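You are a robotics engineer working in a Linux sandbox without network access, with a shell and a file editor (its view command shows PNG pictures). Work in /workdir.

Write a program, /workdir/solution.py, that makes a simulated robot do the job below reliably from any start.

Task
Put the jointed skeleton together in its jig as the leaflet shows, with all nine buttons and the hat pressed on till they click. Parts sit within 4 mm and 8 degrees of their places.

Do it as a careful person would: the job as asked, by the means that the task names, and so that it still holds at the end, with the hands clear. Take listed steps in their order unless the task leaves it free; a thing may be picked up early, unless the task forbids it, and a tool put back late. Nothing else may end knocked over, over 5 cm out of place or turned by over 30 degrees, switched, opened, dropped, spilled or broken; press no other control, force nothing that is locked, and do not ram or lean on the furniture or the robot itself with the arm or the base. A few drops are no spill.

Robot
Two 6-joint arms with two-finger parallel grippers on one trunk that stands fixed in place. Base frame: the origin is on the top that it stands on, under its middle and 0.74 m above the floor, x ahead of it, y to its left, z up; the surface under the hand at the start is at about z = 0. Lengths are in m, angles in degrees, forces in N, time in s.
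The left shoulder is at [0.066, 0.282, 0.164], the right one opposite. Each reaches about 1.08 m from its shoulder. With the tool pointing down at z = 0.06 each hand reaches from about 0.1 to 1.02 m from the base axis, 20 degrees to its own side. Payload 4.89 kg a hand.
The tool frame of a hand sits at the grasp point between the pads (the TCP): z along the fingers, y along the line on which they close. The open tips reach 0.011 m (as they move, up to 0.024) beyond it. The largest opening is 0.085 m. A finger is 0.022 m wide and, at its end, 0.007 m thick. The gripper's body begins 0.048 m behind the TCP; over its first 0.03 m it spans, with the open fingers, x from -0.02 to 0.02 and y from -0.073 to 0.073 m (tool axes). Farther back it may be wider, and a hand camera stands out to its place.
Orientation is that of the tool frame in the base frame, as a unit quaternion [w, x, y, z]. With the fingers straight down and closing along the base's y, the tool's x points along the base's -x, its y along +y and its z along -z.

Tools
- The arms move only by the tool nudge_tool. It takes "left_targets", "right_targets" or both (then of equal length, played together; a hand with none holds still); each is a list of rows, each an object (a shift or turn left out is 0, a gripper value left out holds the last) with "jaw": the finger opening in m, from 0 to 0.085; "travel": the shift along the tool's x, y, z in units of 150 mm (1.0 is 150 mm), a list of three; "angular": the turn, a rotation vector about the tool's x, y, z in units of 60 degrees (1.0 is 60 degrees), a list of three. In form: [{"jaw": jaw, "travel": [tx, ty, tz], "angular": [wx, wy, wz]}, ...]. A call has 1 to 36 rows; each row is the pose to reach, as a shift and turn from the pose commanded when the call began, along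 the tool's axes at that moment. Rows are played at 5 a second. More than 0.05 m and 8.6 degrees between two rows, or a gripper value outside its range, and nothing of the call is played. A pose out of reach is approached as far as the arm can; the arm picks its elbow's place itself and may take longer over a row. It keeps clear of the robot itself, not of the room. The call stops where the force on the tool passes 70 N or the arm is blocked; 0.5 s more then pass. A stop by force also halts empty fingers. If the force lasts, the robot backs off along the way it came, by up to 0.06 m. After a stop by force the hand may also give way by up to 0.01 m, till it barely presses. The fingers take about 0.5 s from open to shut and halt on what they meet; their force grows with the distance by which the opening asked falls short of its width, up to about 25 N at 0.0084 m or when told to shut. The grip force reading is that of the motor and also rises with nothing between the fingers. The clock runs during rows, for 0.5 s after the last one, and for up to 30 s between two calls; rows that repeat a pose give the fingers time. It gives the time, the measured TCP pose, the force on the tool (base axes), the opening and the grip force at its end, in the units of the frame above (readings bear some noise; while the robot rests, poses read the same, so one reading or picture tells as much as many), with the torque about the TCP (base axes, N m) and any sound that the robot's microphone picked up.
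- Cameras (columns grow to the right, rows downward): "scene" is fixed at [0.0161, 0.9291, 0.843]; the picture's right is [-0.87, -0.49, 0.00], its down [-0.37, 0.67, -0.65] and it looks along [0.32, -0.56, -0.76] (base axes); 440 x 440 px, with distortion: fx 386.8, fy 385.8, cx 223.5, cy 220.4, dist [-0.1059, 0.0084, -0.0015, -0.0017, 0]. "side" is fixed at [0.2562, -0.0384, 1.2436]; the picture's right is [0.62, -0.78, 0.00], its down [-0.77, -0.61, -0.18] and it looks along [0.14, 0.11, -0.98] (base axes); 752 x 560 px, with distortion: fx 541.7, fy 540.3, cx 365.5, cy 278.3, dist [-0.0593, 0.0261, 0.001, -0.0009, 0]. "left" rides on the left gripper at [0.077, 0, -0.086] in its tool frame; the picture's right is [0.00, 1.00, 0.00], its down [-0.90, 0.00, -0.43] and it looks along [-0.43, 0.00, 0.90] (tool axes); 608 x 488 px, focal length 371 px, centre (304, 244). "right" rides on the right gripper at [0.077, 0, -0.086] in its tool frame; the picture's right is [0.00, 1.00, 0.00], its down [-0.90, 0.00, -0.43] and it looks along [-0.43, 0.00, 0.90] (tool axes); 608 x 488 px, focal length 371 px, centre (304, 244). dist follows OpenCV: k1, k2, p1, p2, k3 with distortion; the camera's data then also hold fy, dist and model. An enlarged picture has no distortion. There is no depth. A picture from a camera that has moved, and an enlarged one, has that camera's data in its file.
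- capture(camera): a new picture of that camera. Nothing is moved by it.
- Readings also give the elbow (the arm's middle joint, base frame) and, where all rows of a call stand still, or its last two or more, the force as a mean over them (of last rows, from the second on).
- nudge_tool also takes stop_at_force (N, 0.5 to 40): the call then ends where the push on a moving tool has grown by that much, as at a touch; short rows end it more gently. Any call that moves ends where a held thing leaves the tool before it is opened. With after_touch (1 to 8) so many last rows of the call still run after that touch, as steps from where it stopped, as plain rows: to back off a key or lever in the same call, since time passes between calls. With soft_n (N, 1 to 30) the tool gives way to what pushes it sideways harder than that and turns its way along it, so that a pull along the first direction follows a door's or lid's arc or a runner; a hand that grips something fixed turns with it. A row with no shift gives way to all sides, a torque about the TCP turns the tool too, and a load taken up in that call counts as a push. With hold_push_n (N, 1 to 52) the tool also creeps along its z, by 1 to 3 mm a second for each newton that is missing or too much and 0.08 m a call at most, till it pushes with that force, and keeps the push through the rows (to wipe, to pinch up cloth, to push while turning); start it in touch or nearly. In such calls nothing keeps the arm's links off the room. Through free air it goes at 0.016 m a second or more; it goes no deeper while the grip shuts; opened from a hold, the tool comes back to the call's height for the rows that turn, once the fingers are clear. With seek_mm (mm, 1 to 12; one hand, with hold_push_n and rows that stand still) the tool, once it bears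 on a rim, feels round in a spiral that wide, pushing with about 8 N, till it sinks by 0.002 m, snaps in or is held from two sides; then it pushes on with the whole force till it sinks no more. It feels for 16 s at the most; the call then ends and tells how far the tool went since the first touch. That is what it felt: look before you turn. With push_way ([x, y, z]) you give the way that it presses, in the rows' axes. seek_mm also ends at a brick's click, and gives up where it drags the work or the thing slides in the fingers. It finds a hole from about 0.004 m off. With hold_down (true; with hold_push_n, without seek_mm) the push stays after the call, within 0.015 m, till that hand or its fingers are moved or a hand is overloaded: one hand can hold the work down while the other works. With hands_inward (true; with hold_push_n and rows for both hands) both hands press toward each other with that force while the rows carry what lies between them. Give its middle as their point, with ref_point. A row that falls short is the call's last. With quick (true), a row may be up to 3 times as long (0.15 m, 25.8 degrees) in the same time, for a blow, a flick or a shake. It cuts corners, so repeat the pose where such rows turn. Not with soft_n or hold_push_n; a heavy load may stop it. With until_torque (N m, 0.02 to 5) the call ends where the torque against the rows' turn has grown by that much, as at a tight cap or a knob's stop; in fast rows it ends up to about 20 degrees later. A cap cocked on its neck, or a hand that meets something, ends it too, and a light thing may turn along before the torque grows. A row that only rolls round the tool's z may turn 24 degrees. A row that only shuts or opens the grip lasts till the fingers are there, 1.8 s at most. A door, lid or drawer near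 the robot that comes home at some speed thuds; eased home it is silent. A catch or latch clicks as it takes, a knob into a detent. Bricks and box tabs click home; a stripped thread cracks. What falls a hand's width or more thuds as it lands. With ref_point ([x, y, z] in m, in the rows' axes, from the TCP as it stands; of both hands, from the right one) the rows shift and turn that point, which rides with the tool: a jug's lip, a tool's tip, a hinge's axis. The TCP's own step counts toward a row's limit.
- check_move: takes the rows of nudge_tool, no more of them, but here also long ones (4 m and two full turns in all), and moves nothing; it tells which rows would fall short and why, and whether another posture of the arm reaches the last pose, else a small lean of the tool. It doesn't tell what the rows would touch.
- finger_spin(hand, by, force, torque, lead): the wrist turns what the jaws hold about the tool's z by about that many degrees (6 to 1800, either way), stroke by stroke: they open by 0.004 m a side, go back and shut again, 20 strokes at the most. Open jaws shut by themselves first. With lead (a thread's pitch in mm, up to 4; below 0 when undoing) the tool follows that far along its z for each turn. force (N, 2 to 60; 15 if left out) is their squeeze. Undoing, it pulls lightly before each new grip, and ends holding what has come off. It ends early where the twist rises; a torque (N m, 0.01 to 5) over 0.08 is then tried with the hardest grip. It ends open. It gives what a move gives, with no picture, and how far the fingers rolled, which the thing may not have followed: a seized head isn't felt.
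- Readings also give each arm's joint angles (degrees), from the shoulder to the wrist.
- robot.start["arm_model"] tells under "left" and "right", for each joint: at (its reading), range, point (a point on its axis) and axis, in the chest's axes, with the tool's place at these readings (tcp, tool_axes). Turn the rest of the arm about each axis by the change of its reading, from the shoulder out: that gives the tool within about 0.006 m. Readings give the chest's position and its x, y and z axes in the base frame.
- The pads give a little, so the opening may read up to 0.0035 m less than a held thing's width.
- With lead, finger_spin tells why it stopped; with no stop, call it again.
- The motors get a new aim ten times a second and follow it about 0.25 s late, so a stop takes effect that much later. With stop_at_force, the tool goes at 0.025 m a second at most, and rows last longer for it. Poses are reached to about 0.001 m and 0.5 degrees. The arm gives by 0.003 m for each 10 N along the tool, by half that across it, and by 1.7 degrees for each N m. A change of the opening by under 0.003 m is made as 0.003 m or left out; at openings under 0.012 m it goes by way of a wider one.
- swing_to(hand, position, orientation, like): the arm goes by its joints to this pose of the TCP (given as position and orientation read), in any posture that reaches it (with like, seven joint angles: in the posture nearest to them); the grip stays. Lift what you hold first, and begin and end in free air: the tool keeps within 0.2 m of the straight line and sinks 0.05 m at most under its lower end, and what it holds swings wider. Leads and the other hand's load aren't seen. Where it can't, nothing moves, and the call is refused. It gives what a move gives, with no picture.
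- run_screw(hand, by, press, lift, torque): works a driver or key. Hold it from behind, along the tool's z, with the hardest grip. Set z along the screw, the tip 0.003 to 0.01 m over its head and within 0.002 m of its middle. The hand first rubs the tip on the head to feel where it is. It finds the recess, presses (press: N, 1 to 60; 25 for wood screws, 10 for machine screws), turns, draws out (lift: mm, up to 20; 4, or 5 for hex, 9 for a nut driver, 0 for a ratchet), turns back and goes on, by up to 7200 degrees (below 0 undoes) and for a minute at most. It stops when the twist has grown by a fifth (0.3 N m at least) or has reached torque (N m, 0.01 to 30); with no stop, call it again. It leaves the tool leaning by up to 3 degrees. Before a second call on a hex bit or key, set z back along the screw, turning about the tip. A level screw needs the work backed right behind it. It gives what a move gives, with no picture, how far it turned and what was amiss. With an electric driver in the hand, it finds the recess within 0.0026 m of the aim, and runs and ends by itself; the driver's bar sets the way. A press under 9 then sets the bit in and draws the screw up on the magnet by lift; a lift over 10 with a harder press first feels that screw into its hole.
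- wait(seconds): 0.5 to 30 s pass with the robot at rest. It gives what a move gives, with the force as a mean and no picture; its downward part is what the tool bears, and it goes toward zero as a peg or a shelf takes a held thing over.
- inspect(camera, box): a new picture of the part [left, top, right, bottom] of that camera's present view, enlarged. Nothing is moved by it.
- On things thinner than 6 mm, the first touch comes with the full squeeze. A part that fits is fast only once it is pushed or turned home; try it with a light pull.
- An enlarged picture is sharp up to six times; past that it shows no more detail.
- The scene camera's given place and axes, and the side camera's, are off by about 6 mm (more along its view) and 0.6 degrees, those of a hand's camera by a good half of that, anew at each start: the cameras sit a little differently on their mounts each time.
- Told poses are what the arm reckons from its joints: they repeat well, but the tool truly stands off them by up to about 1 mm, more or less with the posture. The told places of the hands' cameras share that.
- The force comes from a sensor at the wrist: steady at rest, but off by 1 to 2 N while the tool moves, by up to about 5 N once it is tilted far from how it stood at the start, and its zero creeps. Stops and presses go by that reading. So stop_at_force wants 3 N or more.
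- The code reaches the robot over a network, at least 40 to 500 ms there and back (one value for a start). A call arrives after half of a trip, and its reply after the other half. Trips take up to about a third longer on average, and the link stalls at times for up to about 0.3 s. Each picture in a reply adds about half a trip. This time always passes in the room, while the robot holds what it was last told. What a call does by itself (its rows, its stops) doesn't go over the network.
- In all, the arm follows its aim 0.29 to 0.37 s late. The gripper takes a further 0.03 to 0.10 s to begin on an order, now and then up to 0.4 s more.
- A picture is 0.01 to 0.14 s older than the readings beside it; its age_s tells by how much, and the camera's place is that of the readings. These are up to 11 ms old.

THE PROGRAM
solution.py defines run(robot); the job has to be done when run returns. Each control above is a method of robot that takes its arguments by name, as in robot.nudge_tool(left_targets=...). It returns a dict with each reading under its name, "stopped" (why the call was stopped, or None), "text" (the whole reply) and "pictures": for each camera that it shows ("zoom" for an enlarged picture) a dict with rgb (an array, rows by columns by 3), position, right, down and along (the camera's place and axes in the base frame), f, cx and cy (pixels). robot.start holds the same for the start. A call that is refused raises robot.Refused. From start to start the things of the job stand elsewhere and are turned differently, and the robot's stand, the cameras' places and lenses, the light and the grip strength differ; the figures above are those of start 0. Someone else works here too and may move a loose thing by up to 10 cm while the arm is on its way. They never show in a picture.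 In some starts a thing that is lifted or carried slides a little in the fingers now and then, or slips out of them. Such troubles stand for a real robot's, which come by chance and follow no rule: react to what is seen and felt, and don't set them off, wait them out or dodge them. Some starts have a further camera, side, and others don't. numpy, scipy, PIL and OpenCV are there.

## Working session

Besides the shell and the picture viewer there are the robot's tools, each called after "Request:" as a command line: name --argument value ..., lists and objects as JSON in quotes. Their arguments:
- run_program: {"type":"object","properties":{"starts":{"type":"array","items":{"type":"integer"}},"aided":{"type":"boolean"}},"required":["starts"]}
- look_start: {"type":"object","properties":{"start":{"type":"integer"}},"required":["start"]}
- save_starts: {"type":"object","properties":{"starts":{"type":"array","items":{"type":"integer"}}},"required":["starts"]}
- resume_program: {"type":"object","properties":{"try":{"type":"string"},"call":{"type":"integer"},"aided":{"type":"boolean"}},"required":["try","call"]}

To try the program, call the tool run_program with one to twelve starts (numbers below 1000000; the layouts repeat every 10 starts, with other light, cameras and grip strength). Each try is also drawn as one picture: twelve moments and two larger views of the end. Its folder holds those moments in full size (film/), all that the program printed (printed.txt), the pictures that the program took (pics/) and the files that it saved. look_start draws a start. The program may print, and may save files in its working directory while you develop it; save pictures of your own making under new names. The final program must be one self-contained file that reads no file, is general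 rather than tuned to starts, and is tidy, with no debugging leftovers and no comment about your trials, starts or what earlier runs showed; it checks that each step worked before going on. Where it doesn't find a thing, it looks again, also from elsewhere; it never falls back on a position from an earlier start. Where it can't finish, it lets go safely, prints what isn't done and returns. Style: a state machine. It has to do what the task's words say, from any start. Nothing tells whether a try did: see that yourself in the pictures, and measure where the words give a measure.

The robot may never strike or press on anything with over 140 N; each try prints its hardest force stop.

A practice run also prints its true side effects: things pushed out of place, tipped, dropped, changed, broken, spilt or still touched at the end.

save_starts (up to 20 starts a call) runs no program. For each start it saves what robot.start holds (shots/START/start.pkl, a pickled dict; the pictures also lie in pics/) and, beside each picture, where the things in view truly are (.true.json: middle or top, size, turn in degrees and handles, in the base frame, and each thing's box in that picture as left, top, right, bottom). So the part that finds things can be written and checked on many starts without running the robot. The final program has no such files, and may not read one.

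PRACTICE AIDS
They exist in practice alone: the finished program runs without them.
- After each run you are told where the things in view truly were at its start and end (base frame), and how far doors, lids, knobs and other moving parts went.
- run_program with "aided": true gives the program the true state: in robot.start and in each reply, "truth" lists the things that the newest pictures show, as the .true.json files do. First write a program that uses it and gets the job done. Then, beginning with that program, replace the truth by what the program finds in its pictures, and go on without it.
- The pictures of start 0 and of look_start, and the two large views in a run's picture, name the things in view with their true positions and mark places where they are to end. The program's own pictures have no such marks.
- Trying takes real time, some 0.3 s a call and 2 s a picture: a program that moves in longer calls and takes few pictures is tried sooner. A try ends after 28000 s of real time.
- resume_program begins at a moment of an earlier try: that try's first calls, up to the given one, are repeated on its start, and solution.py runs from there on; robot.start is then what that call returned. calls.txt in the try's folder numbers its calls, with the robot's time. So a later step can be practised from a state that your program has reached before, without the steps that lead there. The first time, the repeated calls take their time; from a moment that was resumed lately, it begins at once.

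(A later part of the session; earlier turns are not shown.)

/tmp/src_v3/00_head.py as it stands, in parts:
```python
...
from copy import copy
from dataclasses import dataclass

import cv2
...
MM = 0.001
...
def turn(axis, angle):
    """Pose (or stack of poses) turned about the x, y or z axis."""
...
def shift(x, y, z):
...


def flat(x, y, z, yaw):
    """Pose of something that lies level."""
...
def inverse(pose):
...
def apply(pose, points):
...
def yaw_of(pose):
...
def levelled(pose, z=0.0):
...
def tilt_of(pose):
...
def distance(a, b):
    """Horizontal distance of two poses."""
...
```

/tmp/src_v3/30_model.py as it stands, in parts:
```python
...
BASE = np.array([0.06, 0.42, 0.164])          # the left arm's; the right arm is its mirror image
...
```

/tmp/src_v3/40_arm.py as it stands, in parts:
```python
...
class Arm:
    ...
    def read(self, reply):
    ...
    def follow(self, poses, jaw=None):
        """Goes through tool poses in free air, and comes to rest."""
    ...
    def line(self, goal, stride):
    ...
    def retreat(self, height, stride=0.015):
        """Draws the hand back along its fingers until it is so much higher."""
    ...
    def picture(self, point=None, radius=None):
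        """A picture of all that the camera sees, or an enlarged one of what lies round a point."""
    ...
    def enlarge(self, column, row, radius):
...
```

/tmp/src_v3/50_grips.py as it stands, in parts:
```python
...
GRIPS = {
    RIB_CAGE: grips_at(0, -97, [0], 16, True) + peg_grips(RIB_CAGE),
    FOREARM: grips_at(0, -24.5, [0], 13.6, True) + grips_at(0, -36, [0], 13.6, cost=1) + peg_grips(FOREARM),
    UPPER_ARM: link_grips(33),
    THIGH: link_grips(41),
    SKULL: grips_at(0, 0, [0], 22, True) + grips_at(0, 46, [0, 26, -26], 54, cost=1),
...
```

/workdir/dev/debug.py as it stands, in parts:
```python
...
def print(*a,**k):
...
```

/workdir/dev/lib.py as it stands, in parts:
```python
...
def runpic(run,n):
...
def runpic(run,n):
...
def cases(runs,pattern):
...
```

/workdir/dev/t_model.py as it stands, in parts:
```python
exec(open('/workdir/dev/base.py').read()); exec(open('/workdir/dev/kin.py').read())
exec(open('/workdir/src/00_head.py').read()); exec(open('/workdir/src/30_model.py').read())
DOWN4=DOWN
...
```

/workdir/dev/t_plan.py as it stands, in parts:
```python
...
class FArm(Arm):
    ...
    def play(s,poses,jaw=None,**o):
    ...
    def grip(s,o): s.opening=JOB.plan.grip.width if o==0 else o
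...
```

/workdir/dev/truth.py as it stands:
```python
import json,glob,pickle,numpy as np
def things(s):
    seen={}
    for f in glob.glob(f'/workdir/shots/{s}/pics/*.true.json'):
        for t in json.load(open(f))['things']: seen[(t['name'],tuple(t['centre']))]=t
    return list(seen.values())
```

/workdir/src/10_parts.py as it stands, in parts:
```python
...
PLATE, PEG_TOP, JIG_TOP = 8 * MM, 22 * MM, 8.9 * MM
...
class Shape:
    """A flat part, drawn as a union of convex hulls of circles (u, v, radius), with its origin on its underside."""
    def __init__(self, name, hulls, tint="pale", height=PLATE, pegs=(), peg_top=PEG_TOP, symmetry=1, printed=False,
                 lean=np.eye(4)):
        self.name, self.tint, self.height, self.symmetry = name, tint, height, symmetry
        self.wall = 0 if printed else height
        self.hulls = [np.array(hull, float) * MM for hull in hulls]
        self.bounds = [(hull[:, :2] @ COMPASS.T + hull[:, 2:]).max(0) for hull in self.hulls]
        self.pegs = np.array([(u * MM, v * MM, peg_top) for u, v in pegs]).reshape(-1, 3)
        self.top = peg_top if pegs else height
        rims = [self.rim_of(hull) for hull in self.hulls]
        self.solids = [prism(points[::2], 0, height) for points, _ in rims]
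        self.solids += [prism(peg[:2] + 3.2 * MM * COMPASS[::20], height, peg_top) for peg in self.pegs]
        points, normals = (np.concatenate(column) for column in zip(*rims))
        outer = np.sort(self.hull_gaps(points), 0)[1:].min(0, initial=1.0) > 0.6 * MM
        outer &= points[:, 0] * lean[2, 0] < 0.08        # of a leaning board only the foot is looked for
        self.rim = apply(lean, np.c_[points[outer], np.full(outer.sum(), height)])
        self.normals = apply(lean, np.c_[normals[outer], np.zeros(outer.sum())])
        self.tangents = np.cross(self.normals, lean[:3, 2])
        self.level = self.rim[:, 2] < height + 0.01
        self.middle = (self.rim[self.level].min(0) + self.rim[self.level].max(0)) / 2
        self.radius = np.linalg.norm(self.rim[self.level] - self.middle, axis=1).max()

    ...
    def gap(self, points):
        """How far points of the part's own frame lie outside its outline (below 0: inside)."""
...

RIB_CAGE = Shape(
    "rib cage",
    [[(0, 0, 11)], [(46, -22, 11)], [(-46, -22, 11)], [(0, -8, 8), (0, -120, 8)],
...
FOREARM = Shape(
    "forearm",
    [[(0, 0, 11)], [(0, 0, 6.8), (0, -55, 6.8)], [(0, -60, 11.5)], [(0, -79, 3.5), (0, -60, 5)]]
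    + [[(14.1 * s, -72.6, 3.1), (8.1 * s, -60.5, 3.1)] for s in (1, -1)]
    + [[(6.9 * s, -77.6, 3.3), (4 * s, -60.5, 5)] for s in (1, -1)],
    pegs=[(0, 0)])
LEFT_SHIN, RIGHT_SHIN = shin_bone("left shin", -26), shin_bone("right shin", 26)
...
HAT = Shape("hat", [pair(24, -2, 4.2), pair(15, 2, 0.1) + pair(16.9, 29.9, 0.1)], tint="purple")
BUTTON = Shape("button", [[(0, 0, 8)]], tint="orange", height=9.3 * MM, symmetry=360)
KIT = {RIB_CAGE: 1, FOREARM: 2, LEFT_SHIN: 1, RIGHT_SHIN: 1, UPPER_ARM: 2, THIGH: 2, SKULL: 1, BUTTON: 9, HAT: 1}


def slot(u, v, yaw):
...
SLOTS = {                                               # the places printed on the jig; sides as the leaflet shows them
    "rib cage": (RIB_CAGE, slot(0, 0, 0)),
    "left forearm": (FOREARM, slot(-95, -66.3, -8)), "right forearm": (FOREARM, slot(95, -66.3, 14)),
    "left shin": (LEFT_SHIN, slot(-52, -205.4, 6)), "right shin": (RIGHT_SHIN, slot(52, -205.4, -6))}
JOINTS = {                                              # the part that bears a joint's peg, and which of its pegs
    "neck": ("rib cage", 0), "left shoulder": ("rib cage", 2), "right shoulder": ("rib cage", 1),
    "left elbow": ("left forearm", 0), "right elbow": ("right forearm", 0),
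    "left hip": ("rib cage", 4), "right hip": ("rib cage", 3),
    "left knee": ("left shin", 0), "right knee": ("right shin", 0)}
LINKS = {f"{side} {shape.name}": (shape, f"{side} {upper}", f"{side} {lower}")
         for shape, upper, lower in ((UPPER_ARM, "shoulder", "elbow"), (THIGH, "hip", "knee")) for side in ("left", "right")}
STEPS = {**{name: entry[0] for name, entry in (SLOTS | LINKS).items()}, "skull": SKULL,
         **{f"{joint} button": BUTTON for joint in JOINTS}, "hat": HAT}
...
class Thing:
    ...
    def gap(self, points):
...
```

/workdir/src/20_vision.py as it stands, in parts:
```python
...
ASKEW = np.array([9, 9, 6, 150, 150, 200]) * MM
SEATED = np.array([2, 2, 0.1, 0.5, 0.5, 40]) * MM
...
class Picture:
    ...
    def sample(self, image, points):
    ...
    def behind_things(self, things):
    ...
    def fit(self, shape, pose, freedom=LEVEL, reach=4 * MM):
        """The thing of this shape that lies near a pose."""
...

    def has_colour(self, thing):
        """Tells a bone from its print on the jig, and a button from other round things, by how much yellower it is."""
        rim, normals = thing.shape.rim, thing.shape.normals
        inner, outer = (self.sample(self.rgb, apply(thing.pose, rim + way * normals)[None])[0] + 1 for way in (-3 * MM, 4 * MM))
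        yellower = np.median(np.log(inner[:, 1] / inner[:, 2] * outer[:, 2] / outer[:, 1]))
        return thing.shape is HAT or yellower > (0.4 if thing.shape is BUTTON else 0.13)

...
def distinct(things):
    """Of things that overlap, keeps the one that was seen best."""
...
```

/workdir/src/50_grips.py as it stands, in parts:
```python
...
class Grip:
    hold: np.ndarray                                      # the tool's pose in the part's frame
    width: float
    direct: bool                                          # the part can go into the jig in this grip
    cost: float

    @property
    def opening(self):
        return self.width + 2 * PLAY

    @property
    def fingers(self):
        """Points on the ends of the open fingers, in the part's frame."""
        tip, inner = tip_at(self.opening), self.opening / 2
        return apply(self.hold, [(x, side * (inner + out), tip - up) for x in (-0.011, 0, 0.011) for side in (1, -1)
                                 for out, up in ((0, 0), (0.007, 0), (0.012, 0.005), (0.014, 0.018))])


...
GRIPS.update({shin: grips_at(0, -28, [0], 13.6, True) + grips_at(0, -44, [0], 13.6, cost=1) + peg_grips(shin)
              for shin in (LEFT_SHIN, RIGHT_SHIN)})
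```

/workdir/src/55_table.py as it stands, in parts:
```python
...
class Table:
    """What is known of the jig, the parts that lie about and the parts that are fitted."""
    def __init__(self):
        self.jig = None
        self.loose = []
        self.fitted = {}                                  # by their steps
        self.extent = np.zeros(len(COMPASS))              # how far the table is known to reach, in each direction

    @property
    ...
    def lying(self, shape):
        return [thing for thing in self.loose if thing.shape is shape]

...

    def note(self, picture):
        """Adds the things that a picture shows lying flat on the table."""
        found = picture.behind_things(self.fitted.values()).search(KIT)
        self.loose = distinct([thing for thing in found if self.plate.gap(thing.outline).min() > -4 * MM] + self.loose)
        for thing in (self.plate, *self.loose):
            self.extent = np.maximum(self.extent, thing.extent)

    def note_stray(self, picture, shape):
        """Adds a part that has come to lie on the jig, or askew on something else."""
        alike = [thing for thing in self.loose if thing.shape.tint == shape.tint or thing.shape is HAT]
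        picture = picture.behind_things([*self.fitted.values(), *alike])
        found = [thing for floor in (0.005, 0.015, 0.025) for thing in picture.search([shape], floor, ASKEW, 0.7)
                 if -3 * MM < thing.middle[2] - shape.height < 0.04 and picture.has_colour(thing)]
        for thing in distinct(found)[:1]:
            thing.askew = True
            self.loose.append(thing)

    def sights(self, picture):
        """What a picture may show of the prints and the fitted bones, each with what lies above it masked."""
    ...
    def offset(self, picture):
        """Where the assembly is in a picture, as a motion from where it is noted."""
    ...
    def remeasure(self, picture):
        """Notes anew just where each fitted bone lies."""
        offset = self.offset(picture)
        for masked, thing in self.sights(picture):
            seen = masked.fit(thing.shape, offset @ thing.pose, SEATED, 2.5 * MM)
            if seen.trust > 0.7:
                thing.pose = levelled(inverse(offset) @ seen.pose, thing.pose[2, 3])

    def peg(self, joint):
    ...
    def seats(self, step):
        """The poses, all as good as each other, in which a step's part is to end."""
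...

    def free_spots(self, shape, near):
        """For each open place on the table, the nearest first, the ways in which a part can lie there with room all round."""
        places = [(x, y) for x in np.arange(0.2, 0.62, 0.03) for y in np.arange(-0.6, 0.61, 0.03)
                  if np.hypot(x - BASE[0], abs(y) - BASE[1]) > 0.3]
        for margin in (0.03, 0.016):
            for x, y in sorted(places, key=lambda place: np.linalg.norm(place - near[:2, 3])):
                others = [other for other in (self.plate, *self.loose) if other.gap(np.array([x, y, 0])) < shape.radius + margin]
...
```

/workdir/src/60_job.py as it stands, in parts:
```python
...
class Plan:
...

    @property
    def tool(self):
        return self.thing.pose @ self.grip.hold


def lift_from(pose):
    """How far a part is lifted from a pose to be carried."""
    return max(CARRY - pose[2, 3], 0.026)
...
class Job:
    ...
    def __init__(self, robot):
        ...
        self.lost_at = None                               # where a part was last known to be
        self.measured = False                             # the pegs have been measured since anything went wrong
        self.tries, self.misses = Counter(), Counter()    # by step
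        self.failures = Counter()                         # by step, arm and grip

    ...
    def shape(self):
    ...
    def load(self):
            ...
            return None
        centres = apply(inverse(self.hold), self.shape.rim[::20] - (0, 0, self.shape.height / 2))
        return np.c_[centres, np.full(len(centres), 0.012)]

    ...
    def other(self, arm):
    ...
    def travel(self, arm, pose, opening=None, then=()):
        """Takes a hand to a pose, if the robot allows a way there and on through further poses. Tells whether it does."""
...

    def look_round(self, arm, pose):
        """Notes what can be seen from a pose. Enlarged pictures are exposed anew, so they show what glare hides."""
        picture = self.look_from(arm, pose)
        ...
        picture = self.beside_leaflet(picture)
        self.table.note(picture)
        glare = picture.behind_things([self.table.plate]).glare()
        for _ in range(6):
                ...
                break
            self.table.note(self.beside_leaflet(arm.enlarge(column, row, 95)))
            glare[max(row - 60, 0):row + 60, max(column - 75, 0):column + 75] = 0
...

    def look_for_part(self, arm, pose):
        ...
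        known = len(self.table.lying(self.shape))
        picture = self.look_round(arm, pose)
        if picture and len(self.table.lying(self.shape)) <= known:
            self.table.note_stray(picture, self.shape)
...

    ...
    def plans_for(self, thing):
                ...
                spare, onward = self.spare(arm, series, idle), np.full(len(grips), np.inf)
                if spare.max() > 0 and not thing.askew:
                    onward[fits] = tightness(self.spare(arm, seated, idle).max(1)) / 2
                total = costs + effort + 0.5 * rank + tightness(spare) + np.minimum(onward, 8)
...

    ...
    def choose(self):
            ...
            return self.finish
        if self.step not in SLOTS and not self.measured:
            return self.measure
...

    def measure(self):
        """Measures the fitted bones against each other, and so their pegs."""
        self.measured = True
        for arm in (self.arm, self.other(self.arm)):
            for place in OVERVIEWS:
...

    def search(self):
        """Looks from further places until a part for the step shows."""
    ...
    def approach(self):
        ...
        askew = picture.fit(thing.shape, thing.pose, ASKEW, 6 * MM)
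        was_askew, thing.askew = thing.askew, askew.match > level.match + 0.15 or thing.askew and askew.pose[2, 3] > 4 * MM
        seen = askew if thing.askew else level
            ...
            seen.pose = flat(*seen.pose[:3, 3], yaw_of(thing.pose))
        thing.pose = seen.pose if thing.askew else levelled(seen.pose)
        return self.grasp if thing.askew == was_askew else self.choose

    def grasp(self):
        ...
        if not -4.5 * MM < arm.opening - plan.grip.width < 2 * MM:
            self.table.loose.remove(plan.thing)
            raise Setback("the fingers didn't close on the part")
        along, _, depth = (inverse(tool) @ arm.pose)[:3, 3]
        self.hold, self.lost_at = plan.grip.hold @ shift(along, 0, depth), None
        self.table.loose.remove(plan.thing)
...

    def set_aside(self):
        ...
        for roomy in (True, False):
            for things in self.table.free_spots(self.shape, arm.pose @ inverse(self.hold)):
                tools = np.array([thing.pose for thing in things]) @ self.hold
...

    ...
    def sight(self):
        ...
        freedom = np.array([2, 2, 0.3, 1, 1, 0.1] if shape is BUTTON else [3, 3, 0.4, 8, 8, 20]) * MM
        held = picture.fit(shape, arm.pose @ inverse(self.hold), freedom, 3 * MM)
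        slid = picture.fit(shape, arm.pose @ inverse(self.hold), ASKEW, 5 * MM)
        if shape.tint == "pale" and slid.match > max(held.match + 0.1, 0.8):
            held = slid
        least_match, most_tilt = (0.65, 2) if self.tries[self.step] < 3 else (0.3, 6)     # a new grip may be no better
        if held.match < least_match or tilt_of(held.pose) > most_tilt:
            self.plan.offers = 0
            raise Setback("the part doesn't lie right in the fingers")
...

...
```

```bash
cd /workdir && cat > /tmp/a.py <<'EOF'
exec(open('/workdir/dev/lib.py').read())
np.set_printoptions(precision=2,suppress=True,linewidth=200)
RUNS=[r[5:] for r in sorted(glob.glob('runs/02[12]_*'))]
# slit
res=[]
for run,n in dict.fromkeys((r,n) for r,n,l in cases(RUNS,'approach/forearm')):
    p=runpic(run,n); t=p.fits[0]
    u,v=np.meshgrid(np.linspace(-4,4,17)*MM,np.arange(-44,-20,2.)*MM)
    prof=np.median(p.sample(p.tints['pale'],apply(t.pose,np.dstack([u,v,0*u+PLATE]))),0)
    res.append(prof[4:-4].min()/min(prof[0],prof[-1]))
    if len(res)==1:
        v=np.arange(-60,-8,2.)*MM; print(np.int32(p.sample(p.tints['pale'],apply(t.pose,np.c_[0*v,v,0*v+PLATE])[None])))
print('slit',np.sort(res))
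# seated or not
out=[]
for run,n in dict.fromkeys((r,n) for r,n,l in cases(RUNS,'remeasure/assembly')):
    p=runpic(run,n); L=p.log; k=max(k for k in L['states'] if k<n); S=L['states'][k]
    T=Table(); T.jig=S['jig']; T.fitted={k:Thing(STEPS[k],v) for k,v in S['fitted'].items()}
    off=T.offset(p)
    for m,t in T.sights(p):
        name=next((k for k,v in T.fitted.items() if v is t),None)
        if name in SLOTS and name!='rib cage':
            lev=m.fit(t.shape,off@t.pose,SEATED,2.5*MM); fr=m.fit(t.shape,off@t.pose,ASKEW,5*MM); nom=T.seats(name)[0]
            out.append((distance(inverse(off)@lev.pose,nom)*1e3,lev.match,fr.match,tilt_of(fr.pose),((inverse(off)@fr.pose)[2,3]-JIG_TOP)*1e3,distance(inverse(off)@fr.pose,nom)*1e3,lev.share,run,n,name))
out.sort(key=lambda o:-o[0]); print(len(out))
for o in out[:10]: print(np.array(o[:7]),*o[7:])
print(np.percentile([o[:7] for o in out[3:]],[0,5,50,95,100],axis=0))
EOF
python3 /tmp/a.py
```

```text
[[224 220 221 220 219 219 217 217 156  50  50  50  49  47  45  45  43  44  43  45  42  44  85 198 201 204]]
slit [0.16 0.17 0.17 0.18 0.19 0.19 0.19 0.2  0.2  0.2  0.2  0.2  0.2  0.21 0.21 0.21 0.21 0.21 0.22 0.22 0.22 0.22 0.22 0.22 0.22 0.23 0.23 0.23 0.23 0.23 0.24 0.25 0.25 0.25 0.25 0.25 0.25 0.26 0.26
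 0.27 0.27 0.28 0.28 0.28 0.29 0.58 0.59 1.02 1.04 1.07 1.08 1.08 1.09 1.11 1.14]
108
[4.15 0.83 1.   4.47 6.18 4.57 1.  ] 022_start69 358 left shin
[2.84 0.85 1.   4.79 6.68 3.39 1.  ] 022_start69 407 left shin
[2.56 0.84 1.   5.45 9.21 3.64 1.  ] 022_start69 313 left shin
[1.73 0.94 0.96 2.88 4.58 2.07 0.76] 021_start54 502 right forearm
[1.4  0.97 0.97 2.22 2.34 1.15 1.  ] 021_start54 197 right forearm
[1.36 0.96 0.95 1.41 4.43 0.76 0.67] 021_start54 502 left forearm
[1.33 0.95 0.96 0.76 5.88 1.46 0.74] 021_start53 357 left forearm
[1.33 0.95 0.95 2.33 8.34 0.74 0.77] 021_start55 299 left forearm
[1.26 1.   1.   1.12 3.22 0.51 1.  ] 021_start58 194 left shin
[1.17 0.97 0.97 2.62 0.85 1.01 0.87] 021_start53 248 left forearm
[[0.05 0.94 0.93 0.11 0.19 0.11 0.6 ]
 [0.13 0.94 0.95 0.35 0.86 0.24 0.74]
 [0.44 0.97 0.97 1.17 2.24 0.91 1.  ]
 [1.24 1.   1.   3.38 5.54 2.48 1.  ]
 [1.73 1.   1.   5.02 8.34 3.22 1.  ]]
```

```bash
cd /workdir && python3 - <<'EOF'
def edit(p,*pairs):
    s=open(p).read()
    for a,b in pairs:
        assert s.count(a)==1,(p,a,s.count(a))
        s=s.replace(a,b)
    open(p,'w').write(s)

edit('src/10_parts.py',
('''        self.wall = 0 if printed else height
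''','''        self.wall = 0 if printed else height
        self.rest = np.eye(4)                             # how it lies on the table
'''),
('''RIB_CAGE = Shape(
''','''def pivot_on_end(bone, angle):
    """A bone's pose when its peg's end is lifted while the other end stays on the table."""
    end = shift(0, bone.rim[:, 1].min(), 0)
    return end @ turn("x", angle) @ inverse(end)


def back_of(bone):
    """The same bone as it lies upside down, propped up by its peg."""
    back = Shape(f"back of the {bone.name}", [hull * (-1, 1, 1) / MM for hull in bone.hulls])
    back.rest = pivot_on_end(back, 10)
    return back


RIB_CAGE = Shape(
'''),
('''SKULL: 1, BUTTON: 9, HAT: 1}
''','''SKULL: 1, BUTTON: 9, HAT: 1}
BACKS = {bone: back_of(bone) for bone in (FOREARM, LEFT_SHIN, RIGHT_SHIN)}      # the narrow ones can roll over in a fall
'''),
('''    @property
    def middle(self):
''','''    @property
    def upside_down(self):
        return self.shape in BACKS.values()

    @property
    def middle(self):
'''))

edit('src/20_vision.py',
('''    def has_colour(self, thing):
''','''    def fit_or_askew(self, shape, pose, freedom, reach):
        """The same, but if the outline agrees much better with that of a part that lies askew, it gives that."""
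        level, askew = self.fit(shape, pose, freedom, reach), self.fit(shape, pose, ASKEW, 5 * MM)
        return replace(askew, askew=True) if askew.match > max(level.match + 0.1, 0.8) else level

    def shows_face(self, thing):
        """Tells the face of a forearm from its back, by the dark line along it."""
        u, v = np.meshgrid(np.linspace(-4, 4, 17) * MM, np.arange(-40, -20, 2) * MM)
        profile = np.median(self.sample(self.tints["pale"], apply(thing.pose, np.dstack([u, v, 0 * u + PLATE]))), 0)
        return profile.min() < 0.6 * min(profile[0], profile[-1])

    def has_colour(self, thing):
'''))
edit('src/00_head.py',("import dataclass\n","import dataclass, replace\n"))

edit('src/50_grips.py',
('''              for shin in (LEFT_SHIN, RIGHT_SHIN)})
''','''              for shin in (LEFT_SHIN, RIGHT_SHIN)})
GRIPS.update({back: [replace(grip, direct=grip.hold[1, 2] < -0.6 and grip.hold[2, 0] < 0) for grip in GRIPS[bone] if grip.width > 0.01]
              for bone, back in BACKS.items()})           # to be turned over, it is held leaning far towards its peg
'''),
("# the part can go into the jig in this grip","# the part need not be taken anew for what comes next"))

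edit('src/55_table.py',
('''        self.fitted = {}                                  # by their steps
''','''        self.fitted = {}                                  # by their steps
        self.vacated = []                                 # parts as they lay before they were taken
'''),
("if thing.shape is shape]","if thing.shape in (shape, BACKS.get(shape))]"),
('''    def note(self, picture):
''','''    def note(self, picture, shapes=KIT):
'''),
(".search(KIT)",".search(shapes)"),
('''        """Adds a part that has come to lie on the jig, or askew on something else."""
''','''        """Adds a part that has come to lie on the jig, askew on something else, or upside down."""
'''),
('''picture.search([shape], floor, ASKEW, 0.7)''','''picture.search(shapes, floor, ASKEW, 0.7)'''),
('''        picture = picture.behind_things([*self.fitted.values(), *alike])
''','''        picture = picture.behind_things([*self.fitted.values(), *alike])
        shapes = [shape, BACKS[shape]] if shape in BACKS else [shape]
'''),
('''        for thing in distinct(found)[:1]:
            thing.askew = True
            self.loose.append(thing)
''','''        self.loose += [replace(thing, askew=True) for thing in distinct(found)[:1]]

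    def take(self, thing):
        self.loose.remove(thing)
        if not thing.askew:
            self.vacated.append(thing)
'''),
('''        """Notes anew just where each fitted bone lies."""
        offset = self.offset(picture)
        for masked, thing in self.sights(picture):
            seen = masked.fit(thing.shape, offset @ thing.pose, SEATED, 2.5 * MM)
            if seen.trust > 0.7:
''','''        """Notes anew just where each fitted bone lies. One that has come out of its slot counts as loose again."""
        offset = self.offset(picture)
        linked = {JOINTS[joint][0] for link in LINKS if link in self.fitted for joint in LINKS[link][1:]}
        unlinked = {self.fitted[name]: name for name in SLOTS if name not in linked}
        for masked, thing in self.sights(picture):
            seen = masked.fit_or_askew(thing.shape, offset @ thing.pose, SEATED, 2.5 * MM)
            if seen.askew and seen.trust > 0.85 and thing in unlinked:
                del self.fitted[unlinked[thing]]
                self.loose.append(seen)
            elif seen.trust > 0.7 and not seen.askew:
'''))
s=open('src/55_table.py').read()
s=s[:s.index("    def free_spots")]+'''    def has_room(self, things, margin):
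        """Those of some things at one place that lie within what is known of the table, and clear of all else."""
        middle, radius = things[0].middle, things[0].shape.radius
        others = [other for other in (self.plate, *self.loose) if other.gap(middle) < radius + margin]
        return [thing for thing in things if (thing.extent < self.extent + radius / 3).all()
                and all(other.gap(thing.outline).min() > margin for other in others)]

    def free_spots(self, shape, near):
        """For each open place on the table, the nearest first, the ways in which a part can lie there."""
        places = [(x, y) for x in np.arange(0.2, 0.62, 0.03) for y in np.arange(-0.6, 0.61, 0.03)
                  if np.hypot(x - BASE[0], abs(y) - BASE[1]) > 0.24]
        centred = shape.rest @ shift(*-shape.middle[:2], 0)
        for margin in (0.03, 0.016):
            for x, y in sorted(places, key=lambda place: np.linalg.norm(place - near[:2, 3])):
                things = [Thing(shape, flat(x, y, 0, yaw_of(near) + yaw) @ centred) for yaw in range(0, 360, 45)]
                if things := self.has_room(things, margin):
                    yield things
        for thing in self.vacated:
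            if thing.shape is shape and self.has_room([thing], 2 * MM):
                yield [replace(thing)]
'''
s=s.replace('''        centred = shape.rest @ shift(*-shape.middle[:2], 0)
''','''        centred = shift(*-shape.middle[:2], 0) @ shape.rest
''')
open('src/55_table.py','w').write(s)

edit('src/60_job.py',
('''        self.measured = False                             # the pegs have been measured since anything went wrong
''','''        self.measured_for = None                          # the kind of part for which the pegs have been measured
'''),
('''        centres = apply(inverse(self.hold), self.shape.rim[::20] - (0, 0, self.shape.height / 2))
''','''        shape = self.plan.thing.shape
        centres = apply(inverse(self.hold), shape.rim[::20] - (0, 0, shape.height / 2))
'''),
('''    def look_round(self, arm, pose):
''','''    def look_round(self, arm, pose, shapes=KIT):
'''),
("        self.table.note(picture)\n        glare","        self.table.note(picture, shapes)\n        glare"),
("arm.enlarge(column, row, 95)))","arm.enlarge(column, row, 95)), shapes)"),
("        picture = self.look_round(arm, pose)\n        if picture and","        picture = self.look_round(arm, pose, [self.shape])\n        if picture and"),
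('''                if spare.max() > 0 and not thing.askew:
''','''                if thing.upside_down:
                    onward[fits] = 0
                elif spare.max() > 0 and not thing.askew:
'''),
("if self.step not in SLOTS and not self.measured:","if self.step not in SLOTS and self.measured_for is not self.shape:"),
("        self.measured = True\n","        self.measured_for = self.shape\n"),
("            self.measured = False\n","            self.measured_for = None\n"),
('''        was_askew, thing.askew = thing.askew, askew.match''','''        before = thing.shape, thing.askew
        thing.askew = askew.match'''),
('''        thing.pose = seen.pose if thing.askew else levelled(seen.pose)
        return self.grasp if thing.askew == was_askew else self.choose
''','''        if self.shape is FOREARM:
            thing.shape = FOREARM if picture.shows_face(seen) else BACKS[FOREARM]
        if thing.upside_down:
            seen, thing.askew = askew, True
        thing.pose = seen.pose if thing.askew else levelled(seen.pose)
        return self.grasp if (thing.shape, thing.askew) == before else self.choose
'''),
('''        self.table.loose.remove(plan.thing)
        arm.retreat(lift_from(plan.thing.pose))
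        return self.carry if plan.offers else self.set_aside
''','''        self.table.take(plan.thing)
        arm.retreat(lift_from(plan.thing.pose))
        return self.set_aside if not plan.offers else self.turn_over if plan.thing.upside_down else self.carry

    def turn_over(self):
        """Stands a bone that lay upside down on its end, tilted past upright, and lets it tip onto its back."""
        arm = self.arm
        self.plan.offers = 0
        standing = pivot_on_end(self.shape, 70) @ shift(0, 0, PLATE) @ turn("y", 180) @ self.hold
        arm.follow(arm.line(shift(0, 0, 0.08) @ arm.aim, 0.02))
        for things in self.table.free_spots(self.shape, arm.pose):
            tools = np.array([thing.pose for thing in things]) @ standing
            series = np.stack([shift(0, 0, 0.06) @ tools, tools], 1)
            spare = self.spare(arm, series, self.plan.idle, self.load)
            best = np.argmax(spare)
            if spare[best] > 0.01 and self.travel(arm, series[best, 0], then=[tools[best]]):
                arm.play(arm.line(shift(0, 0, -5 * MM) @ tools[best], 3 * MM), stop_at_force=3)
                arm.grip(0.05)
                self.hold, self.lost_at = None, things[best].middle
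                arm.follow(arm.line(shift(0, 0, 0.08) @ arm.aim, 0.02))
                return self.look_nearby
        return self.set_aside
'''),
("self.table.free_spots(self.shape, arm.pose @ inverse(self.hold)):","self.table.free_spots(self.plan.thing.shape, arm.pose @ inverse(self.hold)):"),
('''        held = picture.fit(shape, arm.pose @ inverse(self.hold), freedom, 3 * MM)
        slid = picture.fit(shape, arm.pose @ inverse(self.hold), ASKEW, 5 * MM)
        if shape.tint == "pale" and slid.match > max(held.match + 0.1, 0.8):
            held = slid
        least_match, most_tilt = (0.65, 2) if self.tries[self.step] < 3 else (0.3, 6)     # a new grip may be no better
        if held.match < least_match or tilt_of(held.pose) > most_tilt:
''','''        fit = picture.fit_or_askew if shape.tint == "pale" else picture.fit
        held = fit(shape, arm.pose @ inverse(self.hold), freedom, 3 * MM)
        picky = self.tries[self.step] < 3                 # later on, a new grip would hardly be better
        if held.match < (0.65 if picky else 0.3) or tilt_of(held.pose) > (2 if picky and self.step not in SLOTS else 6):
'''))
EOF
grep -n "def look_nearby" -A12 src/60_job.py
```

```text
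266:    def look_nearby(self):
267-        """Looks for a part that has been moved or has slipped, from over its last place."""
268-        place, self.lost_at = self.lost_at[:2], None
269-        away = place - (BASE * mirror_of(self.arm.side)[:3])[:2]
270-        x, y = place + away * (np.clip(np.linalg.norm(away), 0.3, 0.8) / np.linalg.norm(away) - 1)
271-        for height, yaws in ((0.2, (0, 45, -45, 90, -90)), (0.3, (180, 135, -135, 90, -90))):
272-            poses = [view(x, y, height, yaw_of(self.arm.aim @ DOWN) + yaw) for yaw in yaws]
273-            pose = next((pose for pose in poses if self.spare(self.arm, pose[None]) > AMPLE / 2), None)
274-            if pose is not None and self.look_for_part(self.arm, pose):
275-                break
276-        return self.choose
277-
278-    def approach(self):
```

```bash
cd /workdir; ls; wc -l src/*.py dev/debug.py; cat build.sh; ls runs | tail -15
```

```text
build.sh
dev
pics
runs
shots
solution.py
src
start0
   92 src/00_head.py
  171 src/10_parts.py
  236 src/20_vision.py
  156 src/30_model.py
  132 src/40_arm.py
   64 src/50_grips.py
  124 src/55_table.py
  465 src/60_job.py
   77 dev/debug.py
 1517 total
#!/bin/sh
cd /workdir
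if [ "$1" = final ]; then cat src/*.py > solution.py; else cat src/*.py dev/debug.py $1 > solution.py; fi
python3 -c "import ast;ast.parse(open('/workdir/solution.py').read())" && wc -l solution.py
021_start56
021_start57
021_start58
021_start59
022_start50
022_start51
022_start52
022_start63
022_start64
022_start65
022_start66
022_start67
022_start68
022_start69
023_start68
```

```bash
cd /workdir; cat src/00_head.py src/10_parts.py
```

```text
"""Assembles the jointed skeleton in its jig, in the order of the leaflet.

Lengths are in metres (the drawings of the parts in millimetres), angles in degrees, and a pose is a
4 x 4 matrix in the base frame.
"""
from collections import Counter
from copy import copy
from dataclasses import dataclass, replace

import cv2
import numpy as np
from scipy.spatial.transform import Rotation

MM = 0.001


# ---------------------------------------------------------------- geometry

def turn(axis, angle):
    """Pose (or stack of poses) turned about the x, y or z axis."""
    angle = np.radians(angle)
    i, j = {"x": (1, 2), "y": (2, 0), "z": (0, 1)}[axis]
    pose = np.broadcast_to(np.eye(4), np.shape(angle) + (4, 4)).copy()
    pose[..., i, i] = pose[..., j, j] = np.cos(angle)
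    pose[..., j, i] = np.sin(angle)
    pose[..., i, j] = -np.sin(angle)
    return pose


def shift(x, y, z):
    pose = np.eye(4)
    pose[:3, 3] = x, y, z
    return pose


def flat(x, y, z, yaw):
    """Pose of something that lies level."""
    return shift(x, y, z) @ turn("z", yaw)


def twist(step):
    """Pose from a shift and a rotation vector in radians."""
    pose = shift(*step[:3])
    pose[:3, :3] = Rotation.from_rotvec(step[3:6]).as_matrix()
    return pose


def untwist(pose):
    return np.r_[pose[:3, 3], Rotation.from_matrix(pose[:3, :3]).as_rotvec()]


def inverse(pose):
    return np.linalg.inv(pose)


def apply(pose, points):
    return np.asarray(points) @ pose[:3, :3].T + pose[:3, 3]


def yaw_of(pose):
    return np.degrees(np.arctan2(pose[1, 0], pose[0, 0]))


def levelled(pose, z=0.0):
    return flat(*pose[:2, 3], z, yaw_of(pose))


def tilt_of(pose):
    return np.degrees(np.arccos(np.clip(pose[2, 2], -1, 1)))


def angle_between(a, b):
    return np.degrees(np.linalg.norm(untwist(inverse(a) @ b)[3:]))


def distance(a, b):
    """Horizontal distance of two poses."""
    return np.linalg.norm(a[:2, 3] - b[:2, 3])


def wrap(angle):
    return (angle + 180) % 360 - 180


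def segment_distance(points, start, end):
    way = end - start
    part = ((points - start) * way).sum(-1) / np.maximum((way * way).sum(-1), 1e-12)
    return np.linalg.norm(points - start - np.clip(part, 0, 1)[..., None] * way, axis=-1)


DOWN = turn("y", 180)



# ---------------------------------------------------------------- the parts

PLATE, PEG_TOP, JIG_TOP = 8 * MM, 22 * MM, 8.9 * MM
COMPASS = turn("z", np.arange(0, 360, 2.0))[:, :2, 0]


def pair(u, v, radius):
    return [(u, v, radius), (-u, v, radius)]


class Shape:
    """A flat part, drawn as a union of convex hulls of circles (u, v, radius), with its origin on its underside."""

    def __init__(self, name, hulls, tint="pale", height=PLATE, pegs=(), peg_top=PEG_TOP, symmetry=1, printed=False,
                 lean=np.eye(4)):
        self.name, self.tint, self.height, self.symmetry = name, tint, height, symmetry
        self.wall = 0 if printed else height
        self.rest = np.eye(4)                             # how it lies on the table
        self.hulls = [np.array(hull, float) * MM for hull in hulls]
        self.bounds = [(hull[:, :2] @ COMPASS.T + hull[:, 2:]).max(0) for hull in self.hulls]
        self.pegs = np.array([(u * MM, v * MM, peg_top) for u, v in pegs]).reshape(-1, 3)
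        self.top = peg_top if pegs else height
        rims = [self.rim_of(hull) for hull in self.hulls]
        self.solids = [prism(points[::2], 0, height) for points, _ in rims]
        self.solids += [prism(peg[:2] + 3.2 * MM * COMPASS[::20], height, peg_top) for peg in self.pegs]
        points, normals = (np.concatenate(column) for column in zip(*rims))
        outer = np.sort(self.hull_gaps(points), 0)[1:].min(0, initial=1.0) > 0.6 * MM
        outer &= points[:, 0] * lean[2, 0] < 0.08        # of a leaning board only the foot is looked for
        self.rim = apply(lean, np.c_[points[outer], np.full(outer.sum(), height)])
        self.normals = apply(lean, np.c_[normals[outer], np.zeros(outer.sum())])
        self.tangents = np.cross(self.normals, lean[:3, 2])
        self.level = self.rim[:, 2] < height + 0.01
        self.middle = (self.rim[self.level].min(0) + self.rim[self.level].max(0)) / 2
        self.radius = np.linalg.norm(self.rim[self.level] - self.middle, axis=1).max()

    @staticmethod
    def rim_of(hull):
        """Points a millimetre apart round a hull, and their outward normals."""
        farthest = hull[(hull[:, :2] @ COMPASS.T + hull[:, 2:]).argmax(0)]
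        corners = farthest[:, :2] + farthest[:, 2:] * COMPASS
        corners = np.r_[corners, corners[:1]]
        run = np.r_[0, np.cumsum(np.linalg.norm(np.diff(corners, axis=0), axis=1))]
        steps = np.linspace(0, run[-1], round(run[-1] / MM), endpoint=False)
        points = np.stack([np.interp(steps, run, corners[:, i]) for i in (0, 1)], 1)
        along = np.roll(points, -1, 0) - np.roll(points, 1, 0)
        return points, along[:, ::-1] * (1, -1) / np.linalg.norm(along, axis=1, keepdims=True)

    def hull_gaps(self, points):
        reach = points[..., :2] @ COMPASS.T
        return np.array([(reach - bound).max(-1) for bound in self.bounds])

    def gap(self, points):
        """How far points of the part's own frame lie outside its outline (below 0: inside)."""
        return self.hull_gaps(points).min(0)


def prism(points, low, high):
    return np.concatenate([np.c_[points, np.full(len(points), z)] for z in (low, high)])


def link_bone(name, length):
    ends = [[(0, length / 2, 11)], [(0, -length / 2, 11)]]
    return Shape(name, ends + [[(0, length / 2, 6.85), (0, -length / 2, 6.85)]], symmetry=2)


def shin_bone(name, toe):
    return Shape(name, [[(0, 0, 11)], [(0, 0, 6.8), (0, -67, 6.8)], [(0, -69, 9), (toe, -73, 5.5)]], pegs=[(0, 0)])


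def pivot_on_end(bone, angle):
    """A bone's pose when its peg's end is lifted while the other end stays on the table."""
    end = shift(0, bone.rim[:, 1].min(), 0)
    return end @ turn("x", angle) @ inverse(end)


def back_of(bone):
    """The same bone as it lies upside down, propped up by its peg."""
    back = Shape(f"back of the {bone.name}", [hull * (-1, 1, 1) / MM for hull in bone.hulls])
    back.rest = pivot_on_end(back, 10)
    return back


RIB_CAGE = Shape(
    "rib cage",
    [[(0, 0, 11)], [(46, -22, 11)], [(-46, -22, 11)], [(0, -8, 8), (0, -120, 8)],
     pair(37, -21, 6) + pair(34.6, -57.4, 6) + pair(16, -71, 13), pair(28, -127, 11) + pair(23, -116, 6) + [(0, -132, 10)]],
    pegs=[(0, 0), (46, -22), (-46, -22), (28, -127), (-28, -127)])
FOREARM = Shape(
    "forearm",
    [[(0, 0, 11)], [(0, 0, 6.8), (0, -55, 6.8)], [(0, -60, 11.5)], [(0, -79, 3.5), (0, -60, 5)]]
    + [[(14.1 * s, -72.6, 3.1), (8.1 * s, -60.5, 3.1)] for s in (1, -1)]
    + [[(6.9 * s, -77.6, 3.3), (4 * s, -60.5, 5)] for s in (1, -1)],
    pegs=[(0, 0)])
LEFT_SHIN, RIGHT_SHIN = shin_bone("left shin", -26), shin_bone("right shin", 26)
UPPER_ARM, THIGH = link_bone("upper arm", 66), link_bone("thigh", 82)
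SKULL = Shape("skull", [[(0, 0, 11)], [(0, 0, 7), (0, 20, 7)], [(0, 50, 27)] + pair(7.7, 23.1, 8.3)],
              pegs=[(0, 68)], peg_top=14 * MM)
HAT = Shape("hat", [pair(24, -2, 4.2), pair(15, 2, 0.1) + pair(16.9, 29.9, 0.1)], tint="purple")
BUTTON = Shape("button", [[(0, 0, 8)]], tint="orange", height=9.3 * MM, symmetry=360)
KIT = {RIB_CAGE: 1, FOREARM: 2, LEFT_SHIN: 1, RIGHT_SHIN: 1, UPPER_ARM: 2, THIGH: 2, SKULL: 1, BUTTON: 9, HAT: 1}
BACKS = {bone: back_of(bone) for bone in (FOREARM, LEFT_SHIN, RIGHT_SHIN)}      # the narrow ones can roll over in a fall


def slot(u, v, yaw):
    return flat(u * MM, v * MM, JIG_TOP, yaw)


SLOTS = {                                               # the places printed on the jig; sides as the leaflet shows them
    "rib cage": (RIB_CAGE, slot(0, 0, 0)),
    "left forearm": (FOREARM, slot(-95, -66.3, -8)), "right forearm": (FOREARM, slot(95, -66.3, 14)),
    "left shin": (LEFT_SHIN, slot(-52, -205.4, 6)), "right shin": (RIGHT_SHIN, slot(52, -205.4, -6))}
JOINTS = {                                              # the part that bears a joint's peg, and which of its pegs
    "neck": ("rib cage", 0), "left shoulder": ("rib cage", 2), "right shoulder": ("rib cage", 1),
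    "left elbow": ("left forearm", 0), "right elbow": ("right forearm", 0),
    "left hip": ("rib cage", 4), "right hip": ("rib cage", 3),
    "left knee": ("left shin", 0), "right knee": ("right shin", 0)}
LINKS = {f"{side} {shape.name}": (shape, f"{side} {upper}", f"{side} {lower}")
         for shape, upper, lower in ((UPPER_ARM, "shoulder", "elbow"), (THIGH, "hip", "knee")) for side in ("left", "right")}
STEPS = {**{name: entry[0] for name, entry in (SLOTS | LINKS).items()}, "skull": SKULL,
         **{f"{joint} button": BUTTON for joint in JOINTS}, "hat": HAT}


def jig_print(*names):
    hulls = [np.c_[apply(SLOTS[name][1], hull * (1, 1, 0))[:, :2], hull[:, 2]] for name in names for hull in SLOTS[name][0].hulls]
    return Shape("jig", [hull / MM for hull in hulls], height=JIG_TOP, printed=True)


JIG, PRINTS = jig_print(*SLOTS), {name: jig_print(name) for name in SLOTS}
JIG_PLATE = Shape("jig's plate", [pair(135, 125, 0.5) + pair(135, -313, 0.5)], height=JIG_TOP)

LEAFLET_WIDTH, LEAFLET_HEIGHT, LEAFLET_SLOPE = 0.426, 0.305, 60
LEAFLET = Shape("leaflet", [[(x / MM, y / MM, 0.1) for x in (0, LEAFLET_HEIGHT) for y in (-LEAFLET_WIDTH / 2, LEAFLET_WIDTH / 2)]],
                height=2 * MM, printed=True, lean=turn("y", -LEAFLET_SLOPE))
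LEAFLET.solids = [np.r_[apply(turn("y", -LEAFLET_SLOPE), LEAFLET.solids[0]), LEAFLET.solids[0] * (0.62, 1, 1)]]


@dataclass(eq=False)
class Thing:
    shape: Shape
    pose: np.ndarray
    match: float = 1.0                                  # how much of its outline in view a picture confirmed
    share: float = 1.0                                  # how much of its outline was in view
    askew: bool = False                                 # it doesn't lie flat on the table

    @property
    def trust(self):
        return self.match * self.share ** 0.4

    @property
    def upside_down(self):
        return self.shape in BACKS.values()

    @property
    def middle(self):
        return apply(self.pose, self.shape.middle)

    def gap(self, points):
        return self.shape.gap(apply(inverse(self.pose), points))

    def overlaps(self, other):
        return (self.gap(other.outline) < MM).mean() > 0.25

    @property
    def outline(self):
        return apply(self.pose, self.shape.rim[::4])

    @property
    def extent(self):
        return (self.outline[:, :2] @ COMPASS.T).max(0)
```

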